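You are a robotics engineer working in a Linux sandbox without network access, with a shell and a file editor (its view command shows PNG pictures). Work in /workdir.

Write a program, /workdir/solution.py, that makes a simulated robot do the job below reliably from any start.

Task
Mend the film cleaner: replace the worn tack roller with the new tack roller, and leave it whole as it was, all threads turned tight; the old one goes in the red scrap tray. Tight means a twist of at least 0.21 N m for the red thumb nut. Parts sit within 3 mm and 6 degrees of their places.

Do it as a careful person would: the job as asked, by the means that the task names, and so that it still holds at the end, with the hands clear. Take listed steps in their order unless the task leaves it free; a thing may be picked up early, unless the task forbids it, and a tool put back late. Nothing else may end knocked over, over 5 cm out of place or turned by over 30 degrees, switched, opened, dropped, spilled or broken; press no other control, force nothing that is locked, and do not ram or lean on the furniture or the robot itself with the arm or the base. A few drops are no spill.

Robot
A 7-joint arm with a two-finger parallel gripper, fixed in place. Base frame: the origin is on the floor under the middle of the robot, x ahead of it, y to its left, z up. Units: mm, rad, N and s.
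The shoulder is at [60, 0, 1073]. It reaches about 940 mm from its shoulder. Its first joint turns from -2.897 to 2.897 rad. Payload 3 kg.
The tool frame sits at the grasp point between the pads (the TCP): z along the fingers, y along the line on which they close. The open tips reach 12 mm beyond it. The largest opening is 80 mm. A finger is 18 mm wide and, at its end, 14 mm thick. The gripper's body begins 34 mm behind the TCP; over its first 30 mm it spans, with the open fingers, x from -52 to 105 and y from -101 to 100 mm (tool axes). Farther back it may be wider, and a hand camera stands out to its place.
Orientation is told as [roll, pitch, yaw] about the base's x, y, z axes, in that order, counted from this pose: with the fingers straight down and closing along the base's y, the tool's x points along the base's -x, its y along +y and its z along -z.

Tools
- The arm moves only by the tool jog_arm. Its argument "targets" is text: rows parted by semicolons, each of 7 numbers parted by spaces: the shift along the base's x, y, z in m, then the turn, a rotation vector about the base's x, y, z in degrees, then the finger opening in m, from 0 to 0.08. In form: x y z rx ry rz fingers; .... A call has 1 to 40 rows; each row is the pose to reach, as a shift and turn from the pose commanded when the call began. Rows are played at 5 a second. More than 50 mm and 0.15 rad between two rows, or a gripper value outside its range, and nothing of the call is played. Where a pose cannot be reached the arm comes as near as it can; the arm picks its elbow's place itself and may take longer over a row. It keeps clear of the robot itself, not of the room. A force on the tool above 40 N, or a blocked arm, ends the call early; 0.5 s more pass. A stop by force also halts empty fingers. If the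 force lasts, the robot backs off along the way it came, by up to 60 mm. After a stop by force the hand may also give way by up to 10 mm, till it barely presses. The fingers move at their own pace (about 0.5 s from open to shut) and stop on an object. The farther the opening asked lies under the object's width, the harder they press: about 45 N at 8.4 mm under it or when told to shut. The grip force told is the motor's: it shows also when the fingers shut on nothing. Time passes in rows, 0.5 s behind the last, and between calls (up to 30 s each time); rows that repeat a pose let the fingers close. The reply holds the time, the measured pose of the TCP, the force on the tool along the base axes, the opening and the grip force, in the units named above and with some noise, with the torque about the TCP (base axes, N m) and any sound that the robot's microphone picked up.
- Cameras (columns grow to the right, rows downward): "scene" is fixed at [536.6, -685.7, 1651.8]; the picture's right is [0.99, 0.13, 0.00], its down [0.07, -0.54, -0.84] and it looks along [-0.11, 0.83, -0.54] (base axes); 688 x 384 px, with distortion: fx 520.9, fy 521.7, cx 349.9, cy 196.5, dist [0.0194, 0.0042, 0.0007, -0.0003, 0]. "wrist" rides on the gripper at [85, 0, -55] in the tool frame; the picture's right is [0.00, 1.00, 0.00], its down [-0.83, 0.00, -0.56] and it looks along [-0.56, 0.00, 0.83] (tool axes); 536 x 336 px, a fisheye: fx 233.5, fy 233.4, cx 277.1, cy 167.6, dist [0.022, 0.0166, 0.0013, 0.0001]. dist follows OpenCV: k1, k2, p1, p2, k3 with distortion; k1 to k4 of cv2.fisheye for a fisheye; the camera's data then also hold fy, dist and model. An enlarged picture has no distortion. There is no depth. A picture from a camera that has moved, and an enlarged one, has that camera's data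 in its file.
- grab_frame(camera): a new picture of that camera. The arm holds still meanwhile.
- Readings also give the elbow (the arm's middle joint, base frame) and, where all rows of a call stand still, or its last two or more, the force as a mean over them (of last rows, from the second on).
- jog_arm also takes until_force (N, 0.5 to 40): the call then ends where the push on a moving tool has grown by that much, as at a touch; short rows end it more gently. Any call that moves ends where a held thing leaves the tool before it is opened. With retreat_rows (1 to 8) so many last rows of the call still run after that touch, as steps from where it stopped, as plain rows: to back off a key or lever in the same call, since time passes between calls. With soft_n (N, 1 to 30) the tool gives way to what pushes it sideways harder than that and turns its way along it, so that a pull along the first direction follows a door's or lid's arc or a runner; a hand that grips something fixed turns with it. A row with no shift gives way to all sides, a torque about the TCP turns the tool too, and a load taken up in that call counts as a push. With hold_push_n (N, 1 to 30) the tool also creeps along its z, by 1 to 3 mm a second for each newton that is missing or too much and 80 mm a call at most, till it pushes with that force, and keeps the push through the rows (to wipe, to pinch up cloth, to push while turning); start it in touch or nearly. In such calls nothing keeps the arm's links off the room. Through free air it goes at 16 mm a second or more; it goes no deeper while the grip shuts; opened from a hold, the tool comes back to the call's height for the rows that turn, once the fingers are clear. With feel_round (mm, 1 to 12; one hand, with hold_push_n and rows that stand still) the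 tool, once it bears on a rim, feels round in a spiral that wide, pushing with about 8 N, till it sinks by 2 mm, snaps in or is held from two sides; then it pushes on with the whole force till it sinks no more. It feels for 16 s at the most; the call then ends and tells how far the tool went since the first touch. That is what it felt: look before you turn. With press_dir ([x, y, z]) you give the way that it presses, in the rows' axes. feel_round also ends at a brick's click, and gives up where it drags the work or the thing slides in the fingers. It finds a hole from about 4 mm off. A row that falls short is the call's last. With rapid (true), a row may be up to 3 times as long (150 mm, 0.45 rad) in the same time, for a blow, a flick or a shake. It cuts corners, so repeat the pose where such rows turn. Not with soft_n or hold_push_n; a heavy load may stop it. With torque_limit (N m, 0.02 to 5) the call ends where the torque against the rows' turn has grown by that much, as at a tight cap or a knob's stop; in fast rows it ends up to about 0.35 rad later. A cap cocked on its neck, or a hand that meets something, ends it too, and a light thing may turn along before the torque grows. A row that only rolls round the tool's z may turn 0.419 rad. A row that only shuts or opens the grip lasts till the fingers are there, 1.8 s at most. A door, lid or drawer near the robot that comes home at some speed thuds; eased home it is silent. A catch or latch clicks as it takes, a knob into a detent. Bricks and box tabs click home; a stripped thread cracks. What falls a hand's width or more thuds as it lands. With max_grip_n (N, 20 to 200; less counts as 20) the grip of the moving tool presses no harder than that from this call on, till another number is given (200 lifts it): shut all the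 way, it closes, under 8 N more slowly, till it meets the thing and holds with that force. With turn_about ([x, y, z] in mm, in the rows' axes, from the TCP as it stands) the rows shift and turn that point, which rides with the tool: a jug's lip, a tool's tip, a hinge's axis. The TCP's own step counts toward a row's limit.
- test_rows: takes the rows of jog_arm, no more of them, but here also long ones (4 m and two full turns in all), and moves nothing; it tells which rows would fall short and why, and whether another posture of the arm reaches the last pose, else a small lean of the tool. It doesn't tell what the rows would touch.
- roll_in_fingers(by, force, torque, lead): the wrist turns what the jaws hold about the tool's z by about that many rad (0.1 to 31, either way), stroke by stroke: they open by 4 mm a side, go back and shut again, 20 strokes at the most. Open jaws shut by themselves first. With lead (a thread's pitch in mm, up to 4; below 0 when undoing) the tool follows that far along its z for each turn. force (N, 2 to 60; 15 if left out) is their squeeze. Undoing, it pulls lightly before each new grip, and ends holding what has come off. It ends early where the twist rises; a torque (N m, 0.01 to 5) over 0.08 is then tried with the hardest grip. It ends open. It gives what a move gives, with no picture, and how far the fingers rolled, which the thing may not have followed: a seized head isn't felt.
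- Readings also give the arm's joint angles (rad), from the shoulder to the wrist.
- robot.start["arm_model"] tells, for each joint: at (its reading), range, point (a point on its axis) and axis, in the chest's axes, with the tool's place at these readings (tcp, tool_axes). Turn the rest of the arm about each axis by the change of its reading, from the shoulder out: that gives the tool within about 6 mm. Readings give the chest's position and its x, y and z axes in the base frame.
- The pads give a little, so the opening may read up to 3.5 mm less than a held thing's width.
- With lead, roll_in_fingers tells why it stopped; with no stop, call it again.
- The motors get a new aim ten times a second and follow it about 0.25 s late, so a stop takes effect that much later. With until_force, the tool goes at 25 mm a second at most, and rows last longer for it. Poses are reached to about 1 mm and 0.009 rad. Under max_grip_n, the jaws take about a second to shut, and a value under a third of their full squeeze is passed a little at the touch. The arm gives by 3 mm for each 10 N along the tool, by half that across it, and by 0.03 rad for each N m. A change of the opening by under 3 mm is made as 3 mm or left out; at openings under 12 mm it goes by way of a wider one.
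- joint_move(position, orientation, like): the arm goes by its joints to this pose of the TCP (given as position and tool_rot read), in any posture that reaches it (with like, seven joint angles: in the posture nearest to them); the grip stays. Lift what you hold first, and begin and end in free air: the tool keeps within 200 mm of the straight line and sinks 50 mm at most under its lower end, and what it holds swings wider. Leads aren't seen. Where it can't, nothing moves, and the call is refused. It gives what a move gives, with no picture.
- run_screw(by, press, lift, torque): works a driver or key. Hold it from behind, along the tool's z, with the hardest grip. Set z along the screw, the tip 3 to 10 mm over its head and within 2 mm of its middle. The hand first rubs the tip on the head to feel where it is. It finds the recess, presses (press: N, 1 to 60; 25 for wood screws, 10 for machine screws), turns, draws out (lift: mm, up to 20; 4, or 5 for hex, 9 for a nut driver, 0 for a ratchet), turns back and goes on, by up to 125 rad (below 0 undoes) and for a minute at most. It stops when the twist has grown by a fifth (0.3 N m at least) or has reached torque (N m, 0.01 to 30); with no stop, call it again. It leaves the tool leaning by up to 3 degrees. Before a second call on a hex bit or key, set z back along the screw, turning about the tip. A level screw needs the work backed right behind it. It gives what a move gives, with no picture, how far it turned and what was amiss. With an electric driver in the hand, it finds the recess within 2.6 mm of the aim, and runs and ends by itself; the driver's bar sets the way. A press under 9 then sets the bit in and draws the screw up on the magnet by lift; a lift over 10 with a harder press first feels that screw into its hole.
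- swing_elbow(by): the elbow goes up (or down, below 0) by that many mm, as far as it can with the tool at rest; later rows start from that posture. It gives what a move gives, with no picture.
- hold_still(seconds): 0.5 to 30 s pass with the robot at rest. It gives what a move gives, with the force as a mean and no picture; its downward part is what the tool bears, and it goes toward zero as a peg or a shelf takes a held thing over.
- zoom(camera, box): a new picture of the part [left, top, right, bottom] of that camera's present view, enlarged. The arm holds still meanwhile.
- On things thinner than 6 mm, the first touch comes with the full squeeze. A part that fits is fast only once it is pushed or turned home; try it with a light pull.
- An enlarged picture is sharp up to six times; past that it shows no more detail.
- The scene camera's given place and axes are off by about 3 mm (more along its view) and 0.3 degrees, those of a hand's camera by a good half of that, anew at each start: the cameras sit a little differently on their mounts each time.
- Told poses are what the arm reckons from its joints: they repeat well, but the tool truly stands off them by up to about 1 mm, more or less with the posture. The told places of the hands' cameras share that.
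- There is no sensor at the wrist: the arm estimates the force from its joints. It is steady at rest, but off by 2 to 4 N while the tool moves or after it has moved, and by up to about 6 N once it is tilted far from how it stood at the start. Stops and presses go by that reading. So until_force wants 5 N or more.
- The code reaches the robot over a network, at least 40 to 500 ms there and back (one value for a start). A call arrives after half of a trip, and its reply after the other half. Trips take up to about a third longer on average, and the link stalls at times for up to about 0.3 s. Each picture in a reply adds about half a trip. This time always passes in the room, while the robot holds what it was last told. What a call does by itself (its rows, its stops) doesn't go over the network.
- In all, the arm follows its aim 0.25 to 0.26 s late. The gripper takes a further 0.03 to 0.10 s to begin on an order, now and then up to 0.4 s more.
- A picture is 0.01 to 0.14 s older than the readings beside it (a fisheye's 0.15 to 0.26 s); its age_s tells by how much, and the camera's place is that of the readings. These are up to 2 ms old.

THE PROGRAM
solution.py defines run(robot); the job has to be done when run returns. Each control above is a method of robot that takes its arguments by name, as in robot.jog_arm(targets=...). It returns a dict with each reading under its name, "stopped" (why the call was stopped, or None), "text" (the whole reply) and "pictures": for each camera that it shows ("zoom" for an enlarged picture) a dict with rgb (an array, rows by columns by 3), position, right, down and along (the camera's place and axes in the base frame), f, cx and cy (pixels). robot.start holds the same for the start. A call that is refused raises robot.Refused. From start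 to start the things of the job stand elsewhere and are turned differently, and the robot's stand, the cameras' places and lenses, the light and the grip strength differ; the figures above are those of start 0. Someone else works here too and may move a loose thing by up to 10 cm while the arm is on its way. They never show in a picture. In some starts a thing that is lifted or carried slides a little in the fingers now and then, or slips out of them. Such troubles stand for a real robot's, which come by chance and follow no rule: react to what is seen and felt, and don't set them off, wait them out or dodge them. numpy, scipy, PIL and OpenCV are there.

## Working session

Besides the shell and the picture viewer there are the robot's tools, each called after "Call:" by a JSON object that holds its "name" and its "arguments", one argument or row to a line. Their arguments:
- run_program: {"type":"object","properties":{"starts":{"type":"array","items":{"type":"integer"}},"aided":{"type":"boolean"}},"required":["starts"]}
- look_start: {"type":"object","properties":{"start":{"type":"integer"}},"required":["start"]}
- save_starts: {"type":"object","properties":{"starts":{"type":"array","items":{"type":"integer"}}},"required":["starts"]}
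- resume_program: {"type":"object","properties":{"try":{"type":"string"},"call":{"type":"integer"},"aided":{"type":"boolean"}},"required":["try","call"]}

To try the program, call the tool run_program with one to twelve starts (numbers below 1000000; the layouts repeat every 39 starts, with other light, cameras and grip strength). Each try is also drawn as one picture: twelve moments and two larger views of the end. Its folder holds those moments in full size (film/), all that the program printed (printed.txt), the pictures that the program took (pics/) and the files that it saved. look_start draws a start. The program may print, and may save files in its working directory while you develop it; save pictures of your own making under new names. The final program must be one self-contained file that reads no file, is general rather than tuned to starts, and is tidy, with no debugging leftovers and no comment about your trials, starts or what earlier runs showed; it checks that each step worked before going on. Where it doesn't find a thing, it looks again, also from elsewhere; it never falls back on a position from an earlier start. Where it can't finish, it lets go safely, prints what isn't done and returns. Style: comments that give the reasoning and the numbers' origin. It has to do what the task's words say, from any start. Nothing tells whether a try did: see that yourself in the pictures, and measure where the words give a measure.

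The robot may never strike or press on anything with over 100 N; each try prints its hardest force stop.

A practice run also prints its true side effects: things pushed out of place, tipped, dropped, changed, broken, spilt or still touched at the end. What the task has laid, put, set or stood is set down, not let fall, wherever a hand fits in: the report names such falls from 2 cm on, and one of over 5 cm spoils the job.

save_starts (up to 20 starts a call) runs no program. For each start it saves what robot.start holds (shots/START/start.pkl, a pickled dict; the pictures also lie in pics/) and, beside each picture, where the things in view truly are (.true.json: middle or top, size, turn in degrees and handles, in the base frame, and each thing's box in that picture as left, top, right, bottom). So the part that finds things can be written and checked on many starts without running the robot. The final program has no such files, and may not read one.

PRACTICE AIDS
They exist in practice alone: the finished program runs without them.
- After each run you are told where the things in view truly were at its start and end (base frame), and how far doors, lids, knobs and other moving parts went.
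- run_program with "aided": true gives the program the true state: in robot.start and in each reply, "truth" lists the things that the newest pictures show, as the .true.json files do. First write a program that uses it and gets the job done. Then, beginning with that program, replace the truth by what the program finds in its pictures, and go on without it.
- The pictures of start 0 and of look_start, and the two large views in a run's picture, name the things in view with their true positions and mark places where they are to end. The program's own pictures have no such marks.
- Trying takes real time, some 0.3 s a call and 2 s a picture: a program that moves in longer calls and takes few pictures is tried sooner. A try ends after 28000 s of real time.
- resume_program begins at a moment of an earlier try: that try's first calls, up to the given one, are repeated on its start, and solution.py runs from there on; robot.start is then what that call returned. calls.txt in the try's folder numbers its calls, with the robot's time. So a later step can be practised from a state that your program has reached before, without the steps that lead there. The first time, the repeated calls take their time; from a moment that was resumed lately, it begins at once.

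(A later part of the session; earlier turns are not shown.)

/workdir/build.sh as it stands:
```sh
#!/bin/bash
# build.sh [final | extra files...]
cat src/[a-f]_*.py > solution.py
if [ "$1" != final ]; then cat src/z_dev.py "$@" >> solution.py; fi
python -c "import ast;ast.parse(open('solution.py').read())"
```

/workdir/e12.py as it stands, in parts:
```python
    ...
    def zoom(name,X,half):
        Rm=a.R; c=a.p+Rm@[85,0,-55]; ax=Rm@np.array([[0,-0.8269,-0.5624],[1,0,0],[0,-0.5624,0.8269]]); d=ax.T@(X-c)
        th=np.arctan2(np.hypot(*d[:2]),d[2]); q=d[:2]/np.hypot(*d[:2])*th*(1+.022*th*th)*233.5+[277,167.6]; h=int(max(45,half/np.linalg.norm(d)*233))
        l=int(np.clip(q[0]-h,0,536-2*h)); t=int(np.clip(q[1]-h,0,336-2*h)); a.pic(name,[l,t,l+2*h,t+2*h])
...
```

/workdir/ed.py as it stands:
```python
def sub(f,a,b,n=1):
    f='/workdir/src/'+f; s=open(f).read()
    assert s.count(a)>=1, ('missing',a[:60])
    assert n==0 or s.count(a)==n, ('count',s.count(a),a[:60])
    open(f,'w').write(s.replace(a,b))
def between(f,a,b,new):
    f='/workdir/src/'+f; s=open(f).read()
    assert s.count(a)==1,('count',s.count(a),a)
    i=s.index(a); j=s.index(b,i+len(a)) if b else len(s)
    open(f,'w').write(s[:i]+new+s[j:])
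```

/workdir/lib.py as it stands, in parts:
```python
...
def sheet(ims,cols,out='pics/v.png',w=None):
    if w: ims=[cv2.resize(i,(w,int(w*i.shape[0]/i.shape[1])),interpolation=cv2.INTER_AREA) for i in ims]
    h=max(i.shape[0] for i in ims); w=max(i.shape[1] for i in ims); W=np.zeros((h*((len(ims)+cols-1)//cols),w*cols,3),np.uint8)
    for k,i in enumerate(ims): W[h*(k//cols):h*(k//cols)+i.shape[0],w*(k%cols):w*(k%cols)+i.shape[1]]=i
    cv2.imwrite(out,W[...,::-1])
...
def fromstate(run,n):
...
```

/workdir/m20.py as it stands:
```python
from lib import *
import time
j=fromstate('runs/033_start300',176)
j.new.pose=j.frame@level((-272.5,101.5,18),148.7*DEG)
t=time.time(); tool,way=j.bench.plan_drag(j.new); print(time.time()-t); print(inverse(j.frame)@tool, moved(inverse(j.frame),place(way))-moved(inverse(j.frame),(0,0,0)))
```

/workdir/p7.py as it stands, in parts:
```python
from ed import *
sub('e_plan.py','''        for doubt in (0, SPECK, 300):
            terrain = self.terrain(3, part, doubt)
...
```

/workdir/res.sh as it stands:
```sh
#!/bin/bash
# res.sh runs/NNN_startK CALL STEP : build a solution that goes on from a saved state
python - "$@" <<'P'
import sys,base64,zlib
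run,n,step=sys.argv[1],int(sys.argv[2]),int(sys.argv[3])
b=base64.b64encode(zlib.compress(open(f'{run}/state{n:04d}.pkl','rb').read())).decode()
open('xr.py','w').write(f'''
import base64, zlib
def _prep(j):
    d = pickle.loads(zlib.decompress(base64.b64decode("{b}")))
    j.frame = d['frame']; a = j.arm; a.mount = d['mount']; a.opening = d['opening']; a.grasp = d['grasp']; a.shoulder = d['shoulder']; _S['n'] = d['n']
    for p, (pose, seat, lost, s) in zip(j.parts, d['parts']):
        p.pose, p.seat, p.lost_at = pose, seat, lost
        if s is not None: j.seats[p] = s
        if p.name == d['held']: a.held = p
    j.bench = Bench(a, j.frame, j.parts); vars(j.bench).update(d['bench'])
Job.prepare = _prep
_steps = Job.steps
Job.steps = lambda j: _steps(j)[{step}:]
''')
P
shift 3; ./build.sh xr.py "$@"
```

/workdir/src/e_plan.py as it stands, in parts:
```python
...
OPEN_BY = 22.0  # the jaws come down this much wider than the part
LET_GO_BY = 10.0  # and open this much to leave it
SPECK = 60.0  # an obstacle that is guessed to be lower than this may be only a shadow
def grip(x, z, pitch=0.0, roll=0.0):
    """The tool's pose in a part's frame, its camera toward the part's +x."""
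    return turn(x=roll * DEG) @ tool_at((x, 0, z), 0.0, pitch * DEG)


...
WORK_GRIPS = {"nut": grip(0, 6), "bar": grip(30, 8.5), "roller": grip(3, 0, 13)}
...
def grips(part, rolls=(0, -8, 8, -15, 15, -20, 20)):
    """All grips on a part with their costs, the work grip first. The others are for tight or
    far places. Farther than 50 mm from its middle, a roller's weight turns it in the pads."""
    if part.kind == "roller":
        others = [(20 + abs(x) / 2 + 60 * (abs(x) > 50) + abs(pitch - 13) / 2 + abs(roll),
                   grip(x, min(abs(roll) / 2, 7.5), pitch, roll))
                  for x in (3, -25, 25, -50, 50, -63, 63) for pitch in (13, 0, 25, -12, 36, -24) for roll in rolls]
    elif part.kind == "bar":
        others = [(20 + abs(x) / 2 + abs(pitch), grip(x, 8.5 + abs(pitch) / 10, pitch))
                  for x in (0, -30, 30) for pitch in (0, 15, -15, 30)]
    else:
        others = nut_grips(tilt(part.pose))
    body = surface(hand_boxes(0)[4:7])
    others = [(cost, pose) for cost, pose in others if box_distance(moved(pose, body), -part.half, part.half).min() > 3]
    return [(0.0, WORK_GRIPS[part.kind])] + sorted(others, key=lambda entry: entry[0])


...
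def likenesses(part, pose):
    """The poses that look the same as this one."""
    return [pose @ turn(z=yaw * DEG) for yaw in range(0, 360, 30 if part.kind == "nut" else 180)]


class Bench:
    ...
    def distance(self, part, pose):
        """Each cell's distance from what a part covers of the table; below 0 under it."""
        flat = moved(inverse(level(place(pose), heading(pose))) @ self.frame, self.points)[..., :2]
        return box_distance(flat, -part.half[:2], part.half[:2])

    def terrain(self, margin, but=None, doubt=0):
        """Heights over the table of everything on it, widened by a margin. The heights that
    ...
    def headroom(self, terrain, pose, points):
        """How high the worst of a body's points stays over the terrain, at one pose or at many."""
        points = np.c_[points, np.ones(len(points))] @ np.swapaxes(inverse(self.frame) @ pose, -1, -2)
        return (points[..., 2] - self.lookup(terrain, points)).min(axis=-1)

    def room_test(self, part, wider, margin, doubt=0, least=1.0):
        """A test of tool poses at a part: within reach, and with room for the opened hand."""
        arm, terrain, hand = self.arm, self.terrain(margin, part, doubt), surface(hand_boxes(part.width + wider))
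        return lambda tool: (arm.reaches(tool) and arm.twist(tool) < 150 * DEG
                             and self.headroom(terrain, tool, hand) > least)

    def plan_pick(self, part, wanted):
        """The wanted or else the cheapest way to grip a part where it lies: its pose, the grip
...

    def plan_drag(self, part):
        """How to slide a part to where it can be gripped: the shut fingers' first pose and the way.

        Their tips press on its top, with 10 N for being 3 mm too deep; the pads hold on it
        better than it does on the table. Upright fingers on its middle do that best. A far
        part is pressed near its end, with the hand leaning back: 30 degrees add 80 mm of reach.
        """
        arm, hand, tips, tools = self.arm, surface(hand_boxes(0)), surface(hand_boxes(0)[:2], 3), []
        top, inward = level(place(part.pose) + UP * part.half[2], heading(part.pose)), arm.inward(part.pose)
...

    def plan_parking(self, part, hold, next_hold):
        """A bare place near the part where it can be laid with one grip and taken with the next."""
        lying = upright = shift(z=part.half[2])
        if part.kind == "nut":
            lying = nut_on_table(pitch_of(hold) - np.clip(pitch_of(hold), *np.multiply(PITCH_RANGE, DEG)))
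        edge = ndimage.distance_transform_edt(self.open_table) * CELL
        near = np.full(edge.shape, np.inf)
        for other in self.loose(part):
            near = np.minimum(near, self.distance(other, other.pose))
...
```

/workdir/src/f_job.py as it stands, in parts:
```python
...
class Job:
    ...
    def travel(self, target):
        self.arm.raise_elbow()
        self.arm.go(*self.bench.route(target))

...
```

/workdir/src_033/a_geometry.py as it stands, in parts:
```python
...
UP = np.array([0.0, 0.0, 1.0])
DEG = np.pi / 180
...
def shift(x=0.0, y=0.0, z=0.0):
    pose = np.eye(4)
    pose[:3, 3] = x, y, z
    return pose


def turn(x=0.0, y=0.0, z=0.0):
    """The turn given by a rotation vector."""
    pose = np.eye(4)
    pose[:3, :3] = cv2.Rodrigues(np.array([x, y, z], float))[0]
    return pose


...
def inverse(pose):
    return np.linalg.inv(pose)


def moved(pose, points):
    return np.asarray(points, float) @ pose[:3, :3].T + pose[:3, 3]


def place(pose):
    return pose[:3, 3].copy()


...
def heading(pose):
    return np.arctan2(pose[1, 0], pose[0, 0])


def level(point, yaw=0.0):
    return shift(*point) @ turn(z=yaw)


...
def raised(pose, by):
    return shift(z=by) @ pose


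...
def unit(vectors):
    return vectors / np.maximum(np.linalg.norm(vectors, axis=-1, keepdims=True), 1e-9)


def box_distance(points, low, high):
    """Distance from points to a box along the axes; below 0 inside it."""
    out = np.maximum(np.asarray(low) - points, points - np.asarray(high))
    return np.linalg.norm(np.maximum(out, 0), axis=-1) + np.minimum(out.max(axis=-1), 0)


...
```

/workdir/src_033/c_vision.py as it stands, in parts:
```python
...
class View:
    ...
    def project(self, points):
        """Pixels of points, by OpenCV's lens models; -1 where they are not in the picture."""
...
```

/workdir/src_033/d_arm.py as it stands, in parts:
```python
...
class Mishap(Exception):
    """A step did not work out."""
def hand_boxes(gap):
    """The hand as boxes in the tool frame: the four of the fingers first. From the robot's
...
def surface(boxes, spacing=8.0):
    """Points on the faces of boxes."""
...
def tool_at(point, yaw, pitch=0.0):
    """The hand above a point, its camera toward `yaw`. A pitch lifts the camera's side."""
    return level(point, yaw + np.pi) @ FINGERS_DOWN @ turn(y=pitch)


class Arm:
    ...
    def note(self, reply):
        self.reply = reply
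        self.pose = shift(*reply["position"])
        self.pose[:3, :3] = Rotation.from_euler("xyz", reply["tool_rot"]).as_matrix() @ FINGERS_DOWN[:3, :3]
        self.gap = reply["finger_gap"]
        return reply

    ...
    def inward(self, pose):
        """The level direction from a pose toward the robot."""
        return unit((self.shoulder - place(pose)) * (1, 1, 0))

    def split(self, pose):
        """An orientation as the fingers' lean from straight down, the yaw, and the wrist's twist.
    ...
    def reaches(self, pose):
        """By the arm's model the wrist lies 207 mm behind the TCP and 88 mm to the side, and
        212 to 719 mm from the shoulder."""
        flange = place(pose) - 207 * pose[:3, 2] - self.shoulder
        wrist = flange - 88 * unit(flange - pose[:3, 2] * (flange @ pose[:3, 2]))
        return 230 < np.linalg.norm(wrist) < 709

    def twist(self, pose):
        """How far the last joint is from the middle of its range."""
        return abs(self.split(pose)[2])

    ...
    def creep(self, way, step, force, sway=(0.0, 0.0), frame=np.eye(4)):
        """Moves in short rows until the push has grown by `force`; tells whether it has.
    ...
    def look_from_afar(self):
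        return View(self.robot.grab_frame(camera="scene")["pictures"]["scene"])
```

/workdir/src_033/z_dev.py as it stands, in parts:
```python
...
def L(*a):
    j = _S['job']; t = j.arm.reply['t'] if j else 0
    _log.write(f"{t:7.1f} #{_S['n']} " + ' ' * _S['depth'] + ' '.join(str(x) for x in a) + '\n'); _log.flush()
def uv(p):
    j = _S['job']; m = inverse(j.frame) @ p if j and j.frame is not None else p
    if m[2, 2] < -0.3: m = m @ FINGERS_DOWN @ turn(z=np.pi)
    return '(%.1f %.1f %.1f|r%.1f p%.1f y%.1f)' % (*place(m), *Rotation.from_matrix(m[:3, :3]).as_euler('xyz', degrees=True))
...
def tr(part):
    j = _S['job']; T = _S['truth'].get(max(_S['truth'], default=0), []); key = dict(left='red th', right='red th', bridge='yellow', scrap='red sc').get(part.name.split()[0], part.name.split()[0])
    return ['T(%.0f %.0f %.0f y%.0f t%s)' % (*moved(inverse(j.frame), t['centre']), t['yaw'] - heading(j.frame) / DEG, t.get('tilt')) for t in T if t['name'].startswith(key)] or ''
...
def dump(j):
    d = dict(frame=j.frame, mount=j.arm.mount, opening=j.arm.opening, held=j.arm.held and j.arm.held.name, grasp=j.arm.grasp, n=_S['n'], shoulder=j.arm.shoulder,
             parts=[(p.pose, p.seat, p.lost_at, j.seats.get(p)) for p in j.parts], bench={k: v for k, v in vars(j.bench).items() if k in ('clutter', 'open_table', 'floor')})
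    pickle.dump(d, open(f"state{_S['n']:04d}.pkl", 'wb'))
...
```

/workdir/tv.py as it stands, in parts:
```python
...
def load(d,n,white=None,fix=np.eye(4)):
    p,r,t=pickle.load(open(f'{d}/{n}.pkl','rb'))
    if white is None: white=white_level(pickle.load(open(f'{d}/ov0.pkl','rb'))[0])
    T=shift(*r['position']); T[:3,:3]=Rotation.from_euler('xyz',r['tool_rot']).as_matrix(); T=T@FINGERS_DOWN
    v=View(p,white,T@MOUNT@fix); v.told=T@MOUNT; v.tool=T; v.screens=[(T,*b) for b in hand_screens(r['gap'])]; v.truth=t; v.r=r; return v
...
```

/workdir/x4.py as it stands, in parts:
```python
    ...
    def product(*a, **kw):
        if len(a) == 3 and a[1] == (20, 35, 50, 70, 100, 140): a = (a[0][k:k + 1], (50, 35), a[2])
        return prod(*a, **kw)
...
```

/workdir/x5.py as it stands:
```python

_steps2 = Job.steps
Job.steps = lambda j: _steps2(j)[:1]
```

```bash
cd /workdir && head -50 runs/034_start300/log.txt | cut -c1-210
```

```text
  758.2 #176 ===== new tack roller
  758.2 #176 pick new tack roller (16.6 -778.1 -739.3|r0.0 p-13.0 y44.9)
  758.2 #176  plan_pick (-258.7 6.3 18.0|r-0.0 p12.0 y-31.7) 43.5
  758.2 #176  route 3 175 (-229.8 -65.7 175.0|r0.0 p-20.0 y-31.7)
  764.5 #179  spot new tack roller False False (0.0, 0.01) n 10 ['T(-272 102 19 y148 t0)']
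  764.5 #179  search new tack roller
  764.5 #179   route 5 180 (-0.0 -40.0 330.0|r0.0 p-15.0 y-90.0)
  773.7 #182   spot new tack roller True (-271.7 100.6 18.0|r0.0 p0.0 y148.7) (0.83, 0.92) n 1 ['T(-272 102 19 y148 t0)']
  773.7 #182  plan_pick None
  773.7 #182  route 3 180 (-206.0 -66.9 175.0|r0.0 p-20.0 y-89.6)
  780.7 #185  spot new tack roller True (-272.1 101.0 18.0|r0.0 p0.0 y148.5) (0.78, 0.84) n 10 ['T(-272 102 19 y148 t0)']
  780.7 #185  plan_pick None
  780.7 #185  drag new tack roller
  780.7 #185   plan_drag (-206.8 71.3 50.0|r-21.1 p6.3 y-167.7) [-36.18 -26.76   0.  ]
  780.7 #185   route 3 151 (-206.8 71.3 70.0|r-21.1 p6.3 y-167.7)
  805.9 #190  plan_pick (-257.8 42.9 22.0|r8.7 p23.8 y-27.9) 55.5
  805.9 #190  route 3 134 (-224.3 -72.5 175.0|r-0.0 p-20.0 y-29.8)
  816.0 #193  spot new tack roller False False (0.0, 0.15) n 10 ['T(-270 98 19 y147 t0)']
  816.0 #193  search new tack roller
  816.0 #193   route 3 180 (-0.0 -40.0 330.0|r0.0 p-15.0 y-90.0)
  823.5 #196   spot new tack roller True (-270.3 97.7 18.0|r0.0 p0.0 y147.0) (0.8, 0.91) n 1 ['T(-270 98 19 y147 t0)']
  823.5 #196  plan_pick None
  823.5 #196  route 3 180 (-204.6 -69.9 175.0|r0.0 p-20.0 y-89.9)
  830.5 #199  spot new tack roller True (-270.6 97.8 18.0|r0.0 p0.0 y146.8) (0.81, 0.86) n 19 ['T(-270 98 19 y147 t0)']
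  830.5 #199  plan_pick None
  830.5 #199  drag new tack roller
  830.5 #199   plan_drag (-206.1 66.1 50.0|r-21.3 p5.7 y-169.3) [-24.84  -2.82   0.  ]
  830.5 #199   route 3 156 (-206.1 66.1 70.0|r-21.3 p5.7 y-169.3)
  855.0 #204  plan_pick (-245.5 49.2 25.2|r15.3 p11.6 y-30.0) 55.5
  855.0 #204  route 3 135 (-224.2 -69.3 175.0|r0.0 p-20.0 y-31.6)
  865.1 #207  spot new tack roller False False (0.28, 0.38) n 10 ['T(-271 99 19 y147 t0)']
  865.1 #207  search new tack roller
  865.1 #207   route 3 180 (-0.0 -40.0 330.0|r0.0 p-15.0 y-90.0)
  871.9 #210   spot new tack roller True (-270.3 97.9 18.0|r0.0 p0.0 y147.2) (0.78, 0.87) n 10 ['T(-271 99 19 y147 t0)']
  871.9 #210  plan_pick None
  871.9 #210  route 3 180 (-204.7 -69.7 175.0|r0.0 p-20.0 y-89.9)
  879.4 #213  spot new tack roller True (-271.2 98.5 18.0|r0.0 p0.0 y146.9) (0.81, 0.85) n 13 ['T(-271 99 19 y147 t0)']
  879.4 #213  plan_pick None
  879.4 #213  drag new tack roller
  879.4 #213   plan_drag (-206.6 66.9 50.0|r-21.3 p5.7 y-169.2) [-36.18 -26.76   0.  ]
  879.4 #213   route 3 156 (-206.6 66.9 70.0|r-21.3 p5.7 y-169.2)
  905.1 #218  plan_pick (-258.1 38.7 25.2|r15.3 p11.6 y-30.0) 55.5
  905.1 #218  route 3 130 (-223.4 -75.0 175.0|r0.0 p-20.0 y-31.5)
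  915.1 #221  spot new tack roller False False (0.0, 0.16) n 10 ['T(-270 96 19 y146 t0)']
  915.1 #221  search new tack roller
  915.1 #221   route 3 180 (-0.0 -40.0 330.0|r0.0 p-15.0 y-90.0)
  922.3 #224   spot new tack roller True (-269.1 95.4 18.0|r0.0 p0.0 y145.9) (0.81, 0.93) n 1 ['T(-270 96 19 y146 t0)']
  922.3 #224  plan_pick None
  922.3 #224  route 3 180 (-203.5 -72.2 175.0|r0.0 p-20.0 y-90.0)
  929.2 #227  spot new tack roller True (-269.4 95.3 18.0|r0.0 p0.0 y145.7) (0.78, 0.85) n 30 ['T(-270 96 19 y146 t0)']
```

```bash
cd /workdir && cat > m22.py <<'E'
from lib import *
best={}
for run in sorted(glob.glob('runs/0[23]*_start*')):
    ns=sorted(int(f[-8:-4]) for f in glob.glob(run+'/state*.pkl'))
    if len(ns)>=6 and ns[0]<60:
        try:
            j=fromstate(run,ns[5]); j0=fromstate(run,ns[0])
        except Exception as e: continue
        best[int(run.split('start')[-1])%39]=(run,ns[5],j0)
for k in sorted(best):
    run,n,j=best[k]; m=inverse(j.frame)@j.new.pose; d=(place(j.new.pose)-j.arm.shoulder)[:2]
    ang=((heading(j.new.pose)-np.arctan2(d[1],d[0]))/DEG+90)%180-90
    print(k,run[5:],n,place(m)[:2].round(),'dist %.0f ang %.0f'%(np.linalg.norm(d),ang),'shoulder z %.0f'%(j.arm.shoulder[2]-j.frame[2,3]))
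pickle.dump({k:v[:2] for k,v in best.items()},open('layouts.pkl','wb'))
E
python m22.py
```

```text
0 023_start0 173 [-395.  -68.] dist 727 ang -63 shoulder z 334
2 026_start2 141 [-273.    7.] dist 837 ang -20 shoulder z 333
3 029_start120 158 [-304.   60.] dist 786 ang 58 shoulder z 333
4 026_start4 147 [-204.  -96.] dist 614 ang 31 shoulder z 333
5 029_start122 167 [-218.  160.] dist 863 ang -3 shoulder z 333
6 031_start201 144 [-344.    0.] dist 796 ang 29 shoulder z 334
7 031_start202 144 [-364.   81.] dist 854 ang -58 shoulder z 334
8 031_start203 151 [-277. -123.] dist 547 ang 38 shoulder z 334
9 031_start204 181 [-317.  125.] dist 829 ang -44 shoulder z 333
10 031_start205 142 [-220.  -39.] dist 705 ang -4 shoulder z 333
11 032_start206 157 [-254. -104.] dist 706 ang -88 shoulder z 333
12 032_start207 147 [-303.   67.] dist 816 ang -66 shoulder z 333
13 031_start208 158 [-285. -128.] dist 614 ang 61 shoulder z 334
14 032_start209 152 [-353.   71.] dist 818 ang -1 shoulder z 334
15 031_start210 134 [-247.  -21.] dist 733 ang 22 shoulder z 333
16 032_start211 146 [-282. -142.] dist 662 ang 90 shoulder z 333
17 032_start212 182 [-232.  114.] dist 774 ang -88 shoulder z 334
19 029_start136 146 [-289.  -16.] dist 780 ang -34 shoulder z 333
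20 030_start137 143 [-251.  -32.] dist 688 ang 29 shoulder z 333
21 030_start138 139 [-266.    5.] dist 745 ang 47 shoulder z 334
22 023_start22 188 [-329.   91.] dist 755 ang 6 shoulder z 333
23 032_start218 140 [-164.  135.] dist 710 ang 77 shoulder z 334
24 029_start141 165 [-300.  -59.] dist 791 ang -22 shoulder z 333
26 026_start26 164 [-281.  202.] dist 752 ang -40 shoulder z 332
27 033_start300 176 [-261.    8.] dist 811 ang 35 shoulder z 334
28 033_start301 157 [-277. -103.] dist 561 ang -49 shoulder z 333
29 033_start302 142 [-315.   52.] dist 788 ang -13 shoulder z 333
30 033_start303 140 [-310.  -44.] dist 673 ang -1 shoulder z 335
31 026_start31 183 [-201.  -33.] dist 713 ang -19 shoulder z 334
32 033_start305 151 [-282.  -58.] dist 698 ang -23 shoulder z 333
33 033_start306 139 [-264.    2.] dist 676 ang 75 shoulder z 333
34 033_start307 149 [-298.  -49.] dist 731 ang -67 shoulder z 334
35 033_start308 147 [-282.   -5.] dist 742 ang -46 shoulder z 333
36 033_start309 153 [-259.  155.] dist 873 ang -0 shoulder z 333
37 033_start310 167 [-334.   -7.] dist 708 ang 21 shoulder z 334
38 033_start311 140 [-217. -127.] dist 692 ang -15 shoulder z 333
```

```bash
cd /workdir && for r in 033_start309 029_start122 031_start202 032_start207; do echo == $r; awk '/===== new/{f=1} /put_in|line_up/{if(f&&c++>1)exit} f' runs/$r/log.txt | grep "close_on\|inspect\|park\|!!" | cut -c1-200 | head -8; done
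```

```text
== 033_start309
  743.4 #164  close_on new tack roller 33.7 43.2 (-238.3 109.7 17.6|r0.3 p-12.6 y114.8)
  745.5 #165   park new tack roller (67.3 -677.6 -739.6|r0.0 p-13.0 y45.1)
  752.3 #168    inspect (-344.6 -44.4 43.7|r-0.2 p0.4 y44.6) (0.97, 0.97) n 2 hold [-50.3   0.   -0.7] tool (-380.4 -79.8 43.4|r0.1 p-12.7 y44.6) 
  792.3 #188    close_on new tack roller 33.3 43.3 (-342.3 -43.2 18.1|r-0.1 p-12.7 y44.9)
  802.6 #192   inspect (-0.1 0.5 152.9|r0.1 p0.1 y0.3) (0.87, 0.92) n 2 hold [3.1 0.  0.2] tool (2.9 0.5 153.1|r0.0 p-12.6 y0.3) 
  825.0 #206   inspect (-0.5 0.5 126.8|r0.0 p0.4 y0.0) (0.84, 0.84) n 1 hold [3.7 0.  0.2] tool (3.2 0.5 127.0|r-0.1 p-12.8 y0.0) 
  833.4 #209   inspect (-1.1 0.1 116.8|r0.0 p0.8 y0.0) (0.84, 0.84) n 1 hold [3.7 0.  0. ] tool (2.6 0.1 116.8|r-0.1 p-12.8 y0.0) 
  841.9 #212   inspect (-0.4 0.3 107.3|r0.0 p1.0 y0.0) (0.82, 0.82) n 1 hold [3.7 0.  0. ] tool (3.3 0.3 107.3|r-0.1 p-12.8 y0.0) 
== 029_start122
  709.8 #176  close_on new tack roller 33.5 41.7 (-208.8 109.7 17.7|r-0.1 p-12.7 y102.4)
  711.6 #177   park new tack roller (15.2 -727.0 -740.0|r0.0 p-13.0 y90.0)
  720.0 #180    inspect (-421.0 -89.5 42.6|r0.2 p0.3 y0.1) (0.82, 0.82) n 2 hold [-49.7  -0.   -1.1] tool (-470.7 -89.6 41.8|r0.1 p-12.9 y0.1) 
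  749.6 #198    close_on new tack roller 33.5 42.1 (-415.6 -89.8 19.4|r0.0 p-12.9 y0.1)
  759.9 #202   inspect (-0.2 0.7 152.1|r0.0 p0.1 y0.1) (0.91, 0.92) n 2 hold [ 2.9 -0.   0.7] tool (2.7 0.7 152.8|r0.0 p-13.0 y0.1) 
  772.1 #209   inspect (-0.8 -0.2 126.8|r0.0 p1.1 y0.1) (0.91, 0.91) n 1 hold [ 3.4 -0.   0.4] tool (2.6 -0.2 127.1|r0.0 p-13.0 y0.1) 
  779.8 #212   inspect (0.0 0.0 117.3|r-0.2 p1.3 y-0.2) (0.98, 0.98) n 1 hold [ 3.2 -0.   0.2] tool (3.2 -0.0 117.5|r-0.2 p-13.3 y-0.2) 
  787.5 #215   inspect (0.1 -0.1 107.4|r-0.2 p2.4 y-0.2) (0.96, 0.96) n 1 hold [ 3.2 -0.   0.3] tool (3.3 -0.1 107.6|r-0.2 p-13.3 y-0.2) 
== 031_start202
  672.7 #153  close_on new tack roller 33.2 41.0 (-397.3 27.7 25.9|r15.6 p-12.2 y54.0)
  674.4 #154   park new tack roller (-33.1 -727.8 -739.3|r0.0 p-13.0 y45.0)
  680.1 #157    inspect (-435.5 -75.0 43.2|r0.2 p-0.3 y-0.0) (0.95, 0.95) n 3 hold [-61.5  -2.1   7.9] tool (-497.1 -77.1 50.7|r15.8 p-12.4 y-3.4) ['T(-435 -74 44 y180 t0)']
  705.1 #173    close_on new tack roller 33.5 41.0 (-430.9 -75.0 19.3|r0.0 p-12.9 y0.5)
  715.4 #177   inspect (-0.1 -0.4 152.3|r0.1 p0.1 y0.1) (0.98, 0.99) n 2 hold [3.2 0.  0.5] tool (3.1 -0.4 152.8|r0.1 p-13.0 y0.1) ['T(-1 -0 153 y180 t0)']
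  726.2 #183   inspect (-0.7 -0.4 127.2|r0.1 p1.1 y0.1) (0.97, 0.97) n 1 hold [3.8 0.  0.2] tool (3.1 -0.4 127.3|r0.1 p-13.0 y0.1) ['T(-1 -0 127 y180 t0)']
  733.8 #186   inspect (-0.5 -0.5 116.2|r0.1 p1.4 y0.1) (0.97, 0.97) n 1 hold [3.8 0.  0.2] tool (3.3 -0.5 116.3|r0.1 p-13.0 y0.1) ['T(-1 -0 116 y180 t0)']
  741.3 #189   inspect (-0.5 -0.0 106.7|r-0.0 p2.0 y0.1) (1.0, 1.0) n 1 hold [ 3.7  0.  -0.2] tool (3.2 0.0 106.3|r0.0 p-13.0 y0.1) ['T(-0 0 106 y180 t0)']
== 032_start207
  703.1 #150    !! plan_drag the hand has no room at the new tack roller
  703.1 #150   !! drag the hand has no room at the new tack roller
  736.2 #164  close_on new tack roller 33.6 32.2 (-288.7 85.5 24.3|r15.4 p-12.7 y51.3)
  738.4 #165   park new tack roller (67.8 -677.8 -740.3|r0.0 p-13.0 y45.1)
  744.3 #168    inspect (-376.2 -181.2 43.9|r-0.2 p1.2 y0.7) (0.26, 0.36) n 15 hold [25.6 -1.8  6.7] tool (-350.5 -182.7 50.1|r15.2 p-12.7 y-3.0) ['T(-373 -181 44 y0 t0)']
  774.5 #184    close_on new tack roller 33.6 32.2 (-368.4 -179.5 18.1|r0.1 p-13.0 y-0.4)
  785.3 #188   inspect (0.4 -0.3 152.2|r-0.0 p-0.1 y-0.3) (0.96, 0.97) n 2 hold [ 3.2  0.  -0. ] tool (3.6 -0.3 152.1|r0.1 p-13.0 y-0.4) ['T(1 -0 152 y0 t0)']
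  800.1 #196   inspect (-0.8 -0.2 126.8|r-0.2 p0.4 y-0.0) (1.0, 1.0) n 1 hold [ 3.2  0.  -0.2] tool (2.4 -0.2 126.6|r-0.1 p-12.8 y-0.0) ['T(-1 -0 126 y0 t0)']
```

```bash
cd /workdir && cat > o4.py <<'E'
# new roller moved at random: which planner variants reach it?
from lib import *
import lib,time,collections
rng=np.random.default_rng(1); C=collections.Counter(); LAY=pickle.load(open('layouts.pkl','rb'))
def ext(xs,pitches,rolls,skews=(0,)):
    body = surface(hand_boxes(0)[4:7]); half=np.array([91,18,18])
    G=[shift(x,0,0)@turn(z=s*DEG)@grip(0, min(abs(roll) / 2, 7.5), pitch, roll) for x in xs for pitch in pitches for roll in rolls for s in skews]
    return [g for g in G if box_distance(moved(g, body), -half, half).min() > 3]
R=(0,-8,8,-15,15,-20,20); P=(13,0,25,-12,36,-24)
V={'block':ext((-86,86),P+(45,),R),'skew':ext((-86,86,-63,63),P+(45,),R,(-15,15))}
out=[]
for k,(run,n) in sorted(LAY.items()):
    j=fromstate(run,n); b=j.bench; p=j.new; p0=fromstate(run,sorted(int(f[-8:-4]) for f in glob.glob(run+'/state*.pkl'))[0]).new.pose
    if np.linalg.norm((place(p0)-j.arm.shoulder)[:2])<700: C['near']+=24; continue
    T=b.terrain(0,p,SPECK); row=collections.Counter()
    for t in range(24):
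        for _ in range(200):
            a=rng.uniform(0,2*np.pi); q=shift(*(rng.uniform(50,100)*np.array([np.cos(a),np.sin(a),0])))@p0
            D=b.distance(p,q)
            if not T[D<15].any() and not b.floor[D<0].any(): break
        p.pose=q
        if b.plan_pick(p,WORK_GRIPS['roller']): key='pick'
        else:
            fits=b.room_test(p,LET_GO_BY,3,SPECK); key='FAIL'
            for name,G in V.items():
                if any(fits(s@g) for g in G for s in likenesses(p,q)): key=name; break
            near=min(np.linalg.norm((moved(q,(x,0,0))-j.arm.shoulder)[:2]) for x in np.arange(-89,90,4))
            if key=='FAIL' and near>885: key='beyond'
            out.append((k,run,n,q,key,near))
        row[key]+=1; C[key]+=1
    print(k,dict(row),flush=True)
print(C); pickle.dump(out,open('o4.pkl','wb'))
print([(o[0],int(o[5])) for o in out if o[4]=='FAIL'])
E
time python o4.py
```

```text
0 {'pick': 24}
2 {'block': 5, 'pick': 19}
3 {'pick': 24}
5 {'pick': 22, 'block': 2}
6 {'pick': 24}
7 {'FAIL': 6, 'pick': 13, 'block': 3, 'beyond': 2}
9 {'skew': 2, 'pick': 17, 'block': 5}
10 {'pick': 24}
11 {'pick': 24}
12 {'pick': 20, 'block': 1, 'skew': 2, 'FAIL': 1}
14 {'pick': 24}
15 {'pick': 24}
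17 {'pick': 22, 'FAIL': 2}
19 {'block': 1, 'pick': 23}
21 {'pick': 24}
22 {'pick': 24}
23 {'pick': 24}
24 {'pick': 24}
26 {'pick': 24}
27 {'pick': 19, 'FAIL': 4, 'skew': 1}
29 {'pick': 24}
31 {'block': 3, 'pick': 21}
34 {'pick': 24}
35 {'pick': 24}
36 {'pick': 19, 'block': 4, 'FAIL': 1}
37 {'pick': 24}
Counter({'pick': 579, 'near': 240, 'block': 24, 'FAIL': 14, 'skew': 5, 'beyond': 2})
[(7, 882), (7, 849), (7, 852), (7, 867), (7, 884), (7, 872), (12, 875), (17, 854), (17, 850), (27, 834), (27, 796), (27, 801), (27, 815), (36, 879)]
real	2m24.233s
user	2m20.898s
sys	0m3.152s
```

```bash
cd /workdir && cat > p8.py <<'E'
from ed import *
between('e_plan.py', '    def plan_drag(self, part):', '    def plan_parking(', '''    def drag_holds(self, part):
        """Poses within reach in which the shut fingers can slide a part, the surest first, each
        with the side of the part (-1, 1) at which they stand, or 0 for its top.

        On its top they press with 10 N for being 3 mm too deep, and the pads hold on it better
        than it does on the table. Leaning fingers reach up to 80 mm farther, but their pads
        are off the part then, so they hook behind it.
        """
        arm, fingers = self.arm, surface(hand_boxes(0)[:4], 3)
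        top = level(place(part.pose) + UP * part.half[2], heading(part.pose))
        across = np.cross(UP, arm.inward(top)) @ top[:3, :3]
        stances = [(0, 0, 0), *itertools.product((12, 22, 30, 38), (0, -25, 25, -50, 50), (-1, 1))]
        for (lean, aside, side), end, yaw in itertools.product(stances, (0, -1, 1), range(0, 360, 15)):
            tool = turn(*moved(turn(z=aside * DEG), across) * lean * DEG) @ tool_at((0, 0, 0), yaw * DEG)
            x, y, z = moved(tool, fingers).T
            depth = min(12, 2 * part.half[2] - 3) if side else 3
            low = z < z.min() + depth
            tool = top @ shift(end * (part.half[0] - 15) - x[low].mean(),
                               side * (part.half[1] + 4 - (side * y[low]).min()), -depth - z.min()) @ tool
            if arm.reaches(tool) and arm.twist(tool) < 150 * DEG:
                yield tool, side

    def plan_drag(self, part):
        """How to slide a part to where it can be gripped: the fingers' first pose and the way."""
        arm, hand, tools = self.arm, surface(hand_boxes(0)), list(self.drag_holds(part))
        holds = [same @ hold for same in likenesses(part, part.pose) for _, hold in grips(part)]
        shifts = [shift(*moved(turn(z=aside * DEG), arm.inward(part.pose) * far))
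                  for far in (25, 45, 70, 100, 140) for aside in (0, -30, 30, -60, 60, -90, 90, -135, 135, 180)]
        for doubt in (0, SPECK, 300):
            terrain, fits = self.terrain(3, part, doubt), self.room_test(part, OPEN_BY, 6, min(doubt, SPECK))
            ways = [way for way in shifts
                    if not np.any(((terrain > 0) | self.floor)[self.distance(part, way @ part.pose) < 5])
                    and any(fits(way @ hold) for hold in holds)]
            for tool, side in (entry for entry in tools if self.headroom(terrain, entry[0], hand) > 1):
                for way in ways:
                    pulls = side == 0 or side * unit(place(way)) @ turn(z=heading(part.pose))[:3, 1] < -0.8
                    if pulls and arm.reaches(way @ tool) and self.headroom(terrain, way @ tool, hand) > 1:
                        return tool, way
        raise Mishap(f"the hand has no room at the {part.name}")

''')
sub('e_plan.py','''    far places. Farther than 50 mm from its middle, a roller's weight turns it in the pads."""''','''    far places; 86 mm from its middle, a roller is held by a block, and may sag in the pads."""''')
sub('e_plan.py','''        others = [(20 + abs(x) / 2 + 60 * (abs(x) > 50) + abs(pitch - 13) / 2 + abs(roll),
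                   grip(x, min(abs(roll) / 2, 7.5), pitch, roll))
                  for x in (3, -25, 25, -50, 50, -63, 63) for pitch in (13, 0, 25, -12, 36, -24) for roll in rolls]''','''        others = [(20 + abs(x) / 2 + 4 * max(abs(x) - 50, 0) + abs(pitch - 13) / 2 + abs(roll),
                   grip(x, min(abs(roll) / 2, 7.5), pitch, roll))
                  for x in (3, -25, 25, -50, 50, -63, 63, -86, 86)
                  for pitch in (13, 0, 25, -12, 36, -24, 45) for roll in rolls]''')
E
python p8.py; python m20.py;  ./res.sh runs/033_start300 176 5 x5.py
```

```text
2.4799959659576416
[[   1.     -0.01    0.04 -182.44]
 [  -0.03   -0.79    0.61  107.  ]
 [   0.02   -0.62   -0.79   42.9 ]
 [   0.      0.      0.      1.  ]] [-62.34 -78.19   0.  ]
```

Call:
{"name": "resume_program", "arguments": {
  "try": "033_start300",
  "call": 191,
  "aided": true
}}

```text
start 300: the program ran to its end; ended at 937 s after 54 calls; force stops 0; side effects: none; picture: runs/035_start300/film.png
truly, at the start (base frame, mm): new tack roller middle [362.0, 753.0, 758.0], turned 103.0 degrees; white adhesive roll middle [541.0, 562.0, 837.0], turned -45.0 degrees; yellow bridge bar middle [541.0, 562.0, 862.0], turned -45.0 degrees; red thumb nut middle [462.0, 641.0, 877.0], turned -45.0 degrees; red thumb nut middle [620.0, 483.0, 877.0], turned -45.0 degrees; worn tack roller middle [541.0, 562.0, 801.0], turned -45.0 degrees; red scrap tray top [684.0, 412.0, 747.0], turned -135.0 degrees
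truly, at the end (base frame, mm): new tack roller middle [420.0, 827.0, 758.0], turned 103.0 degrees; white adhesive roll middle [530.0, 276.0, 758.0], turned -45.0 degrees; yellow bridge bar middle [191.0, 637.0, 746.0], turned -45.0 degrees; red thumb nut middle [350.0, 521.0, 749.0], turned -12.0 degrees; red thumb nut middle [478.0, 414.0, 749.0], turned 0.0 degrees; worn tack roller middle [681.0, 403.0, 765.0], turned -134.0 degrees; red scrap tray top [684.0, 412.0, 747.0], turned -135.0 degrees; red scrap tray middle [685.0, 412.0, 759.0], turned -135.0 degrees
Trying again: the hand has no room at the new tack roller.
Trying again: the hand has no room at the new tack roller.
Trying again: the hand has no room at the new tack roller.
Trying again: the hand has no room at the new tack roller.
Trying again: the hand has no room at the new tack roller.
Trying again: the hand has no room at the new tack roller.
Trying again: the hand has no room at the new tack roller.
Trying again: the hand has no room at the new tack roller.
Stopped: the new tack roller could not be brought to its place. Not done: put in the new tack roller.
```

```bash
cd /workdir && sed -n 12,50p runs/035_start300/log.txt | cut -c1-210
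```

```text
  780.9 #185  plan_pick None
  780.9 #185  drag new tack roller
  780.9 #185   plan_drag (-182.6 106.5 42.9|r38.0 p-1.4 y-1.8) [-99.35 -11.34   0.  ]
  780.9 #185   route 3 141 (-182.6 106.5 62.9|r38.0 p-1.4 y-1.8)
  797.4 #188   > jog_arm {'until_force': 25} stopped in row 18: FORCE [] [0.3, -0.9, 1.2] 0.0  z 782.6 j3,7 [0.148, -0.771]  801.7
  806.0 #190  plan_pick (-292.2 -3.2 18.0|r-0.0 p12.0 y-31.3) 55.5
  806.0 #190  route 3 133 (-270.8 -101.6 175.0|r0.0 p-20.0 y-31.3)
  812.6 #193  spot new tack roller False False (0.0, 0.05) n 10 ['T(-272 102 19 y148 t0)']
  812.6 #193  search new tack roller
  812.6 #193   route 3 180 (-0.0 -40.0 330.0|r0.0 p-15.0 y-90.0)
  819.9 #196   spot new tack roller True (-272.1 101.1 18.0|r0.0 p0.0 y148.1) (0.82, 0.93) n 1 ['T(-272 102 19 y148 t0)']
  819.9 #196  plan_pick None
  819.9 #196  route 3 180 (-206.4 -66.5 175.0|r0.0 p-20.0 y-89.8)
  826.8 #199  spot new tack roller True (-272.7 101.0 18.0|r0.0 p0.0 y147.8) (0.78, 0.86) n 20 ['T(-272 102 19 y148 t0)']
  826.8 #199  plan_pick None
  826.8 #199  drag new tack roller
  826.8 #199    !! plan_drag the hand has no room at the new tack roller
  826.8 #199   !! drag the hand has no room at the new tack roller
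  826.8 #199  !! pick the hand has no room at the new tack roller
  826.8 #199 get_clear
  834.6 #200 pick new tack roller (16.6 -778.1 -739.3|r0.0 p-13.0 y44.9)
  834.6 #200  plan_pick None
  834.6 #200  route 5 175 (-206.9 -66.5 175.0|r0.0 p-20.0 y-89.8)
  840.4 #203  spot new tack roller True (-272.6 100.6 18.0|r0.0 p0.0 y147.8) (0.81, 0.85) n 11 ['T(-272 102 19 y148 t0)']
  840.4 #203  plan_pick None
  840.4 #203  drag new tack roller
  840.4 #203    !! plan_drag the hand has no room at the new tack roller
  840.4 #203   !! drag the hand has no room at the new tack roller
  840.4 #203  !! pick the hand has no room at the new tack roller
  840.4 #203 get_clear
  848.0 #204 pick new tack roller (16.6 -778.1 -739.3|r0.0 p-13.0 y44.9)
  848.0 #204  plan_pick None
  848.0 #204  route 5 175 (-206.7 -66.9 175.0|r0.0 p-20.0 y-89.8)
  853.8 #207  spot new tack roller True (-272.5 100.7 18.0|r0.0 p0.0 y147.8) (0.79, 0.86) n 20 ['T(-272 102 19 y148 t0)']
  853.8 #207  plan_pick None
  853.8 #207  drag new tack roller
  853.8 #207    !! plan_drag the hand has no room at the new tack roller
  853.8 #207   !! drag the hand has no room at the new tack roller
  853.8 #207  !! pick the hand has no room at the new tack roller
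```

```bash
cd /workdir && cat > x6.py <<'E'

_steps2 = Job.steps
Job.steps = lambda j: _steps2(j)[:1]
def _bring2(j, part, put):
    arm = j.arm; part.pose = j.frame @ level((-272.3, 101.3, 18), 148.4 * DEG)
    tool, way = j.bench.plan_drag(part); arm.opening = 0.0
    j.travel(raised(tool, 20)); arm.creep(place(tool) - place(arm.pose), 1, 15)
    far = arm.look_from_afar(); c = far.project(place(tool)[None])[0]
    for k in range(8):
        r = arm.robot.zoom(camera='scene', box=[int(c[0] - 60), int(c[1] - 45), int(c[0] + 60), int(c[1] + 45)])
        cv2.imwrite(f'z{k}.png', r['pictures']['zoom']['rgb'][..., ::-1])
        s = arm.creep(unit(place(way)) * 10, 2, 30); arm.note(arm.robot.hold_still(seconds=0.5))
        L(k, s, uv(arm.pose), arm.reply['force'], arm.reply['joint angles'], tr(part))
    arm.creep(UP * 40, 5, 20)
Job.bring = _bring2
E
./res.sh runs/033_start300 176 5 x6.py
```

```text
(no output)
```

Call:
{"name": "resume_program", "arguments": {
  "try": "033_start300",
  "call": 191,
  "aided": true
}}

```text
start 300: the program ran to its end; ended at 817 s after 30 calls; force stops 3, the hardest at 50 N; side effects: none; picture: runs/036_start300/film.png
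truly, at the start (base frame, mm): new tack roller middle [362.0, 753.0, 758.0], turned 103.0 degrees; white adhesive roll middle [541.0, 562.0, 837.0], turned -45.0 degrees; yellow bridge bar middle [541.0, 562.0, 862.0], turned -45.0 degrees; red thumb nut middle [462.0, 641.0, 877.0], turned -45.0 degrees; red thumb nut middle [620.0, 483.0, 877.0], turned -45.0 degrees; worn tack roller middle [541.0, 562.0, 801.0], turned -45.0 degrees; red scrap tray top [684.0, 412.0, 747.0], turned -135.0 degrees
truly, at the end (base frame, mm): new tack roller middle [419.0, 824.0, 758.0], turned 102.0 degrees; white adhesive roll middle [530.0, 276.0, 758.0], turned -45.0 degrees; yellow bridge bar middle [191.0, 637.0, 746.0], turned -45.0 degrees; red thumb nut middle [350.0, 521.0, 749.0], turned -12.0 degrees; red thumb nut middle [478.0, 414.0, 749.0], turned 0.0 degrees; worn tack roller middle [681.0, 403.0, 765.0], turned -134.0 degrees; red scrap tray top [684.0, 412.0, 747.0], turned -135.0 degrees; red scrap tray middle [685.0, 412.0, 759.0], turned -135.0 degrees
Done: put in the new tack roller.
```

```bash
cd /workdir && cat runs/036_start300/log.txt | cut -c1-210; python -c "
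from lib import *
sheet([cv2.imread(f'runs/036_start300/z{k}.png')[...,::-1] for k in (0,2,3,4,5,7)],3,w=560)"
```

```text
  758.2 #176 plan_drag (-182.3 106.4 42.9|r38.0 p-1.2 y-2.0) [-99.36 -11.3    0.  ]
  758.2 #176 route 3 141 (-182.3 106.4 62.9|r38.0 p-1.2 y-2.0)
  777.9 #182 0 False (-187.7 98.5 42.9|r38.0 p-1.2 y-2.2) [-1.7, -0.4, 0.8] [0.998, 1.344, 0.136, 0.841, -0.798, 0.414, -0.689] ['T(-272 102 19 y148 t0)']
  781.4 #185 1 False (-193.1 92.1 42.4|r37.4 p-1.0 y-1.2) [4.1, 4.1, 0.0] [0.997, 1.314, 0.14, 0.895, -0.806, 0.396, -0.686] ['T(-272 102 19 y148 t0)']
  784.9 #188 2 False (-196.5 87.7 42.9|r36.8 p-0.2 y1.3) [16.1, 10.9, -2.6] [0.976, 1.293, 0.171, 0.941, -0.805, 0.368, -0.731] ['T(-272 102 19 y148 t0)']
  784.9 #190 > jog_arm {'until_force': 30} stopped in row 5: the force on the tool passed its limit at  [] [-1.4, 0.9, 0.9] 0.0  z 786.2 j3,7 [0.222, -0.773]  786.9
  788.1 #191 3 True (-197.3 88.0 47.2|r36.1 p2.1 y0.6) [1.4, 1.2, 0.6] [0.955, 1.292, 0.206, 0.944, -0.782, 0.368, -0.747] ['T(-271 99 19 y147 t0)']
  791.6 #194 4 False (-199.9 83.4 47.3|r35.3 p2.6 y2.9) [11.3, 8.2, -1.2] [0.932, 1.276, 0.241, 0.981, -0.777, 0.353, -0.801] ['T(-271 99 19 y147 t0)']
  791.6 #196 > jog_arm {'until_force': 30} stopped in row 6: the force on the tool passed its limit at  [] [-1.4, 0.0, 0.9] 0.0  z 790.9 j3,7 [0.298, -0.852]  793.9
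  795.1 #197 5 True (-202.0 82.6 51.6|r34.5 p5.3 y2.9) [-0.3, 0.1, 0.8] [0.904, 1.272, 0.286, 0.993, -0.749, 0.349, -0.833] ['T(-271 99 19 y147 t0)']
  798.6 #200 6 False (-204.8 78.2 52.1|r33.9 p6.1 y5.1) [11.8, 6.9, -1.3] [0.876, 1.26, 0.325, 1.028, -0.744, 0.335, -0.888] ['T(-271 99 19 y147 t0)']
  798.6 #202 > jog_arm {'until_force': 30} stopped in row 6: the force on the tool passed its limit at  [] [-4.1, 1.1, 0.4] 0.0  z 796.6 j3,7 [0.41, -0.96]  801.1
  802.4 #203 7 True (-207.2 77.8 57.3|r32.8 p9.2 y4.5) [1.4, 0.4, 0.5] [0.846, 1.264, 0.38, 1.033, -0.712, 0.346, -0.918] ['T(-271 99 19 y147 t0)']
  804.9 #204 get_clear
  809.8 #205 route 3 201 (-0.0 -120.0 330.0|r0.0 p-15.0 y-90.0)
  816.8 #206 end; real 29 cpu 3
```

View /workdir/pics/v.png

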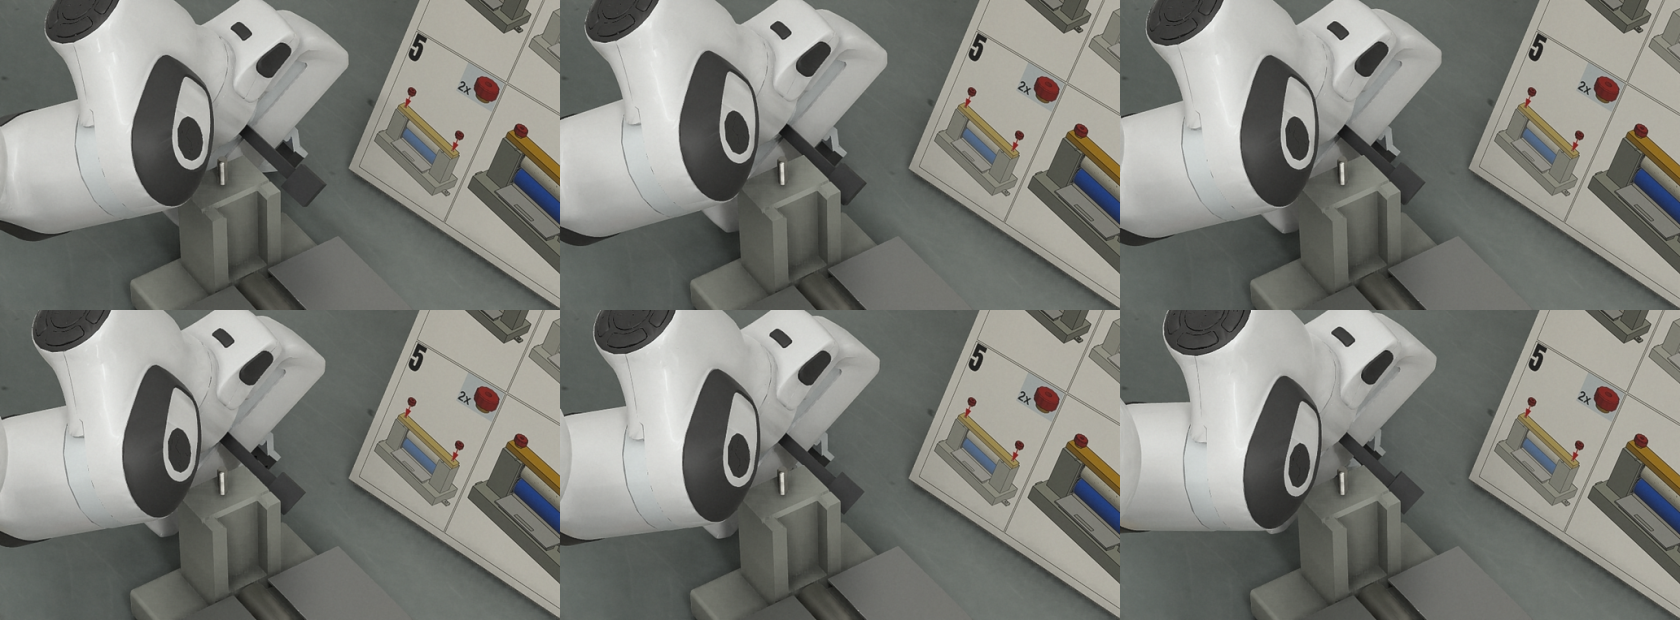

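```bash
cd /workdir && cat > m23.py <<'E'
from lib import *
j=fromstate('runs/033_start300',176); st=j.arm.robot.start; M=st['arm_model']
def fk(q):
    T=np.eye(4); pts=[]; ax=[]
    for a,p,d,x in zip(M['at'],M['point'],M['axis'],q):
        pts.append(moved(T,p)); ax.append(T[:3,:3]@d)
        T=T@shift(*p)@turn(*np.array(d)*(x-a))@shift(*-np.array(p))
    C=np.eye(4); C[:3,:3]=np.array(st['chest axes']).T; C[:3,3]=j.arm.shoulder-np.dot(M['point'][0],st['chest axes'])
    F=inverse(j.frame)@C
    return moved(F,pts),np.array(ax)@F[:3,:3].T,moved(F@T,M['tcp'])
for q in ([0.998,1.344,0.136,0.841,-0.798,0.414,-0.689],[0.997,1.314,0.14,0.895,-0.806,0.396,-0.686],[0.932,1.276,0.241,0.981,-0.777,0.353,-0.801],[0.876,1.26,0.325,1.028,-0.744,0.335,-0.888]):
    P,A,t=fk(q); print('tcp',t,'elbow',P[3],'wrist',P[5],'j6 axis',A[5],'j7',P[6],A[6])
    for c in ((-112,0,140),(-130,33,115.5),(-130,-33,115.5)):
        d=np.array(c)-P[5]; print('   ',c,'dist %.0f'%np.linalg.norm(d),'along j6 %.0f j5 %.0f j7 %.0f'%(d@A[5],d@A[4],d@A[6]), 'toward j7 %.0f'%(d@unit(np.cross(A[6],A[5]))))
E
python m23.py
```

```text
tcp [-187.55   99.     43.51] elbow [ -22.35 -421.27  325.26] wrist [-128.82  -74.95  173.44] j6 axis [-0.65 -0.58 -0.49] j7 [-191.52   37.52  122.28] [ 0.04  0.62 -0.79]
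    (-112, 0, 140) dist 84 along j6 -38 j5 73 j7 73 toward j7 14
    (-130, 33, 115.5) dist 123 along j6 -34 j5 117 j7 112 toward j7 36
    (-130, -33, 115.5) dist 72 along j6 5 j5 66 j7 71 toward j7 1
tcp [-193.36   92.17   43.42] elbow [ -22.38 -421.16  335.09] wrist [-130.86  -79.27  174.92] j6 axis [-0.64 -0.6  -0.48] j7 [-195.94   31.39  122.78] [ 0.03  0.61 -0.79]
    (-112, 0, 140) dist 89 along j6 -43 j5 76 j7 76 toward j7 13
    (-130, 33, 115.5) dist 127 along j6 -39 j5 120 j7 115 toward j7 35
    (-130, -33, 115.5) dist 75 along j6 0 j5 70 j7 75 toward j7 1
tcp [-200.53   82.85   47.55] elbow [  -9.61 -418.59  349.  ] wrist [-124.51  -84.59  177.06] j6 axis [-0.71 -0.61 -0.37] j7 [-193.83   25.38  129.11] [-0.07  0.58 -0.82]
    (-112, 0, 140) dist 93 along j6 -46 j5 81 j7 78 toward j7 21
    (-130, 33, 115.5) dist 133 along j6 -45 j5 125 j7 118 toward j7 41
    (-130, -33, 115.5) dist 81 along j6 -5 j5 77 j7 80 toward j7 5
tcp [-203.8    78.3    53.25] elbow [   1.83 -416.82  356.05] wrist [-119.55  -87.25  180.07] j6 axis [-0.76 -0.59 -0.27] j7 [-190.18   23.4   135.71] [-0.14  0.55 -0.82]
    (-112, 0, 140) dist 96 along j6 -47 j5 84 j7 80 toward j7 27
    (-130, 33, 115.5) dist 137 along j6 -46 j5 129 j7 121 toward j7 45
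    (-130, -33, 115.5) dist 85 along j6 -7 j5 82 j7 84 toward j7 6
```

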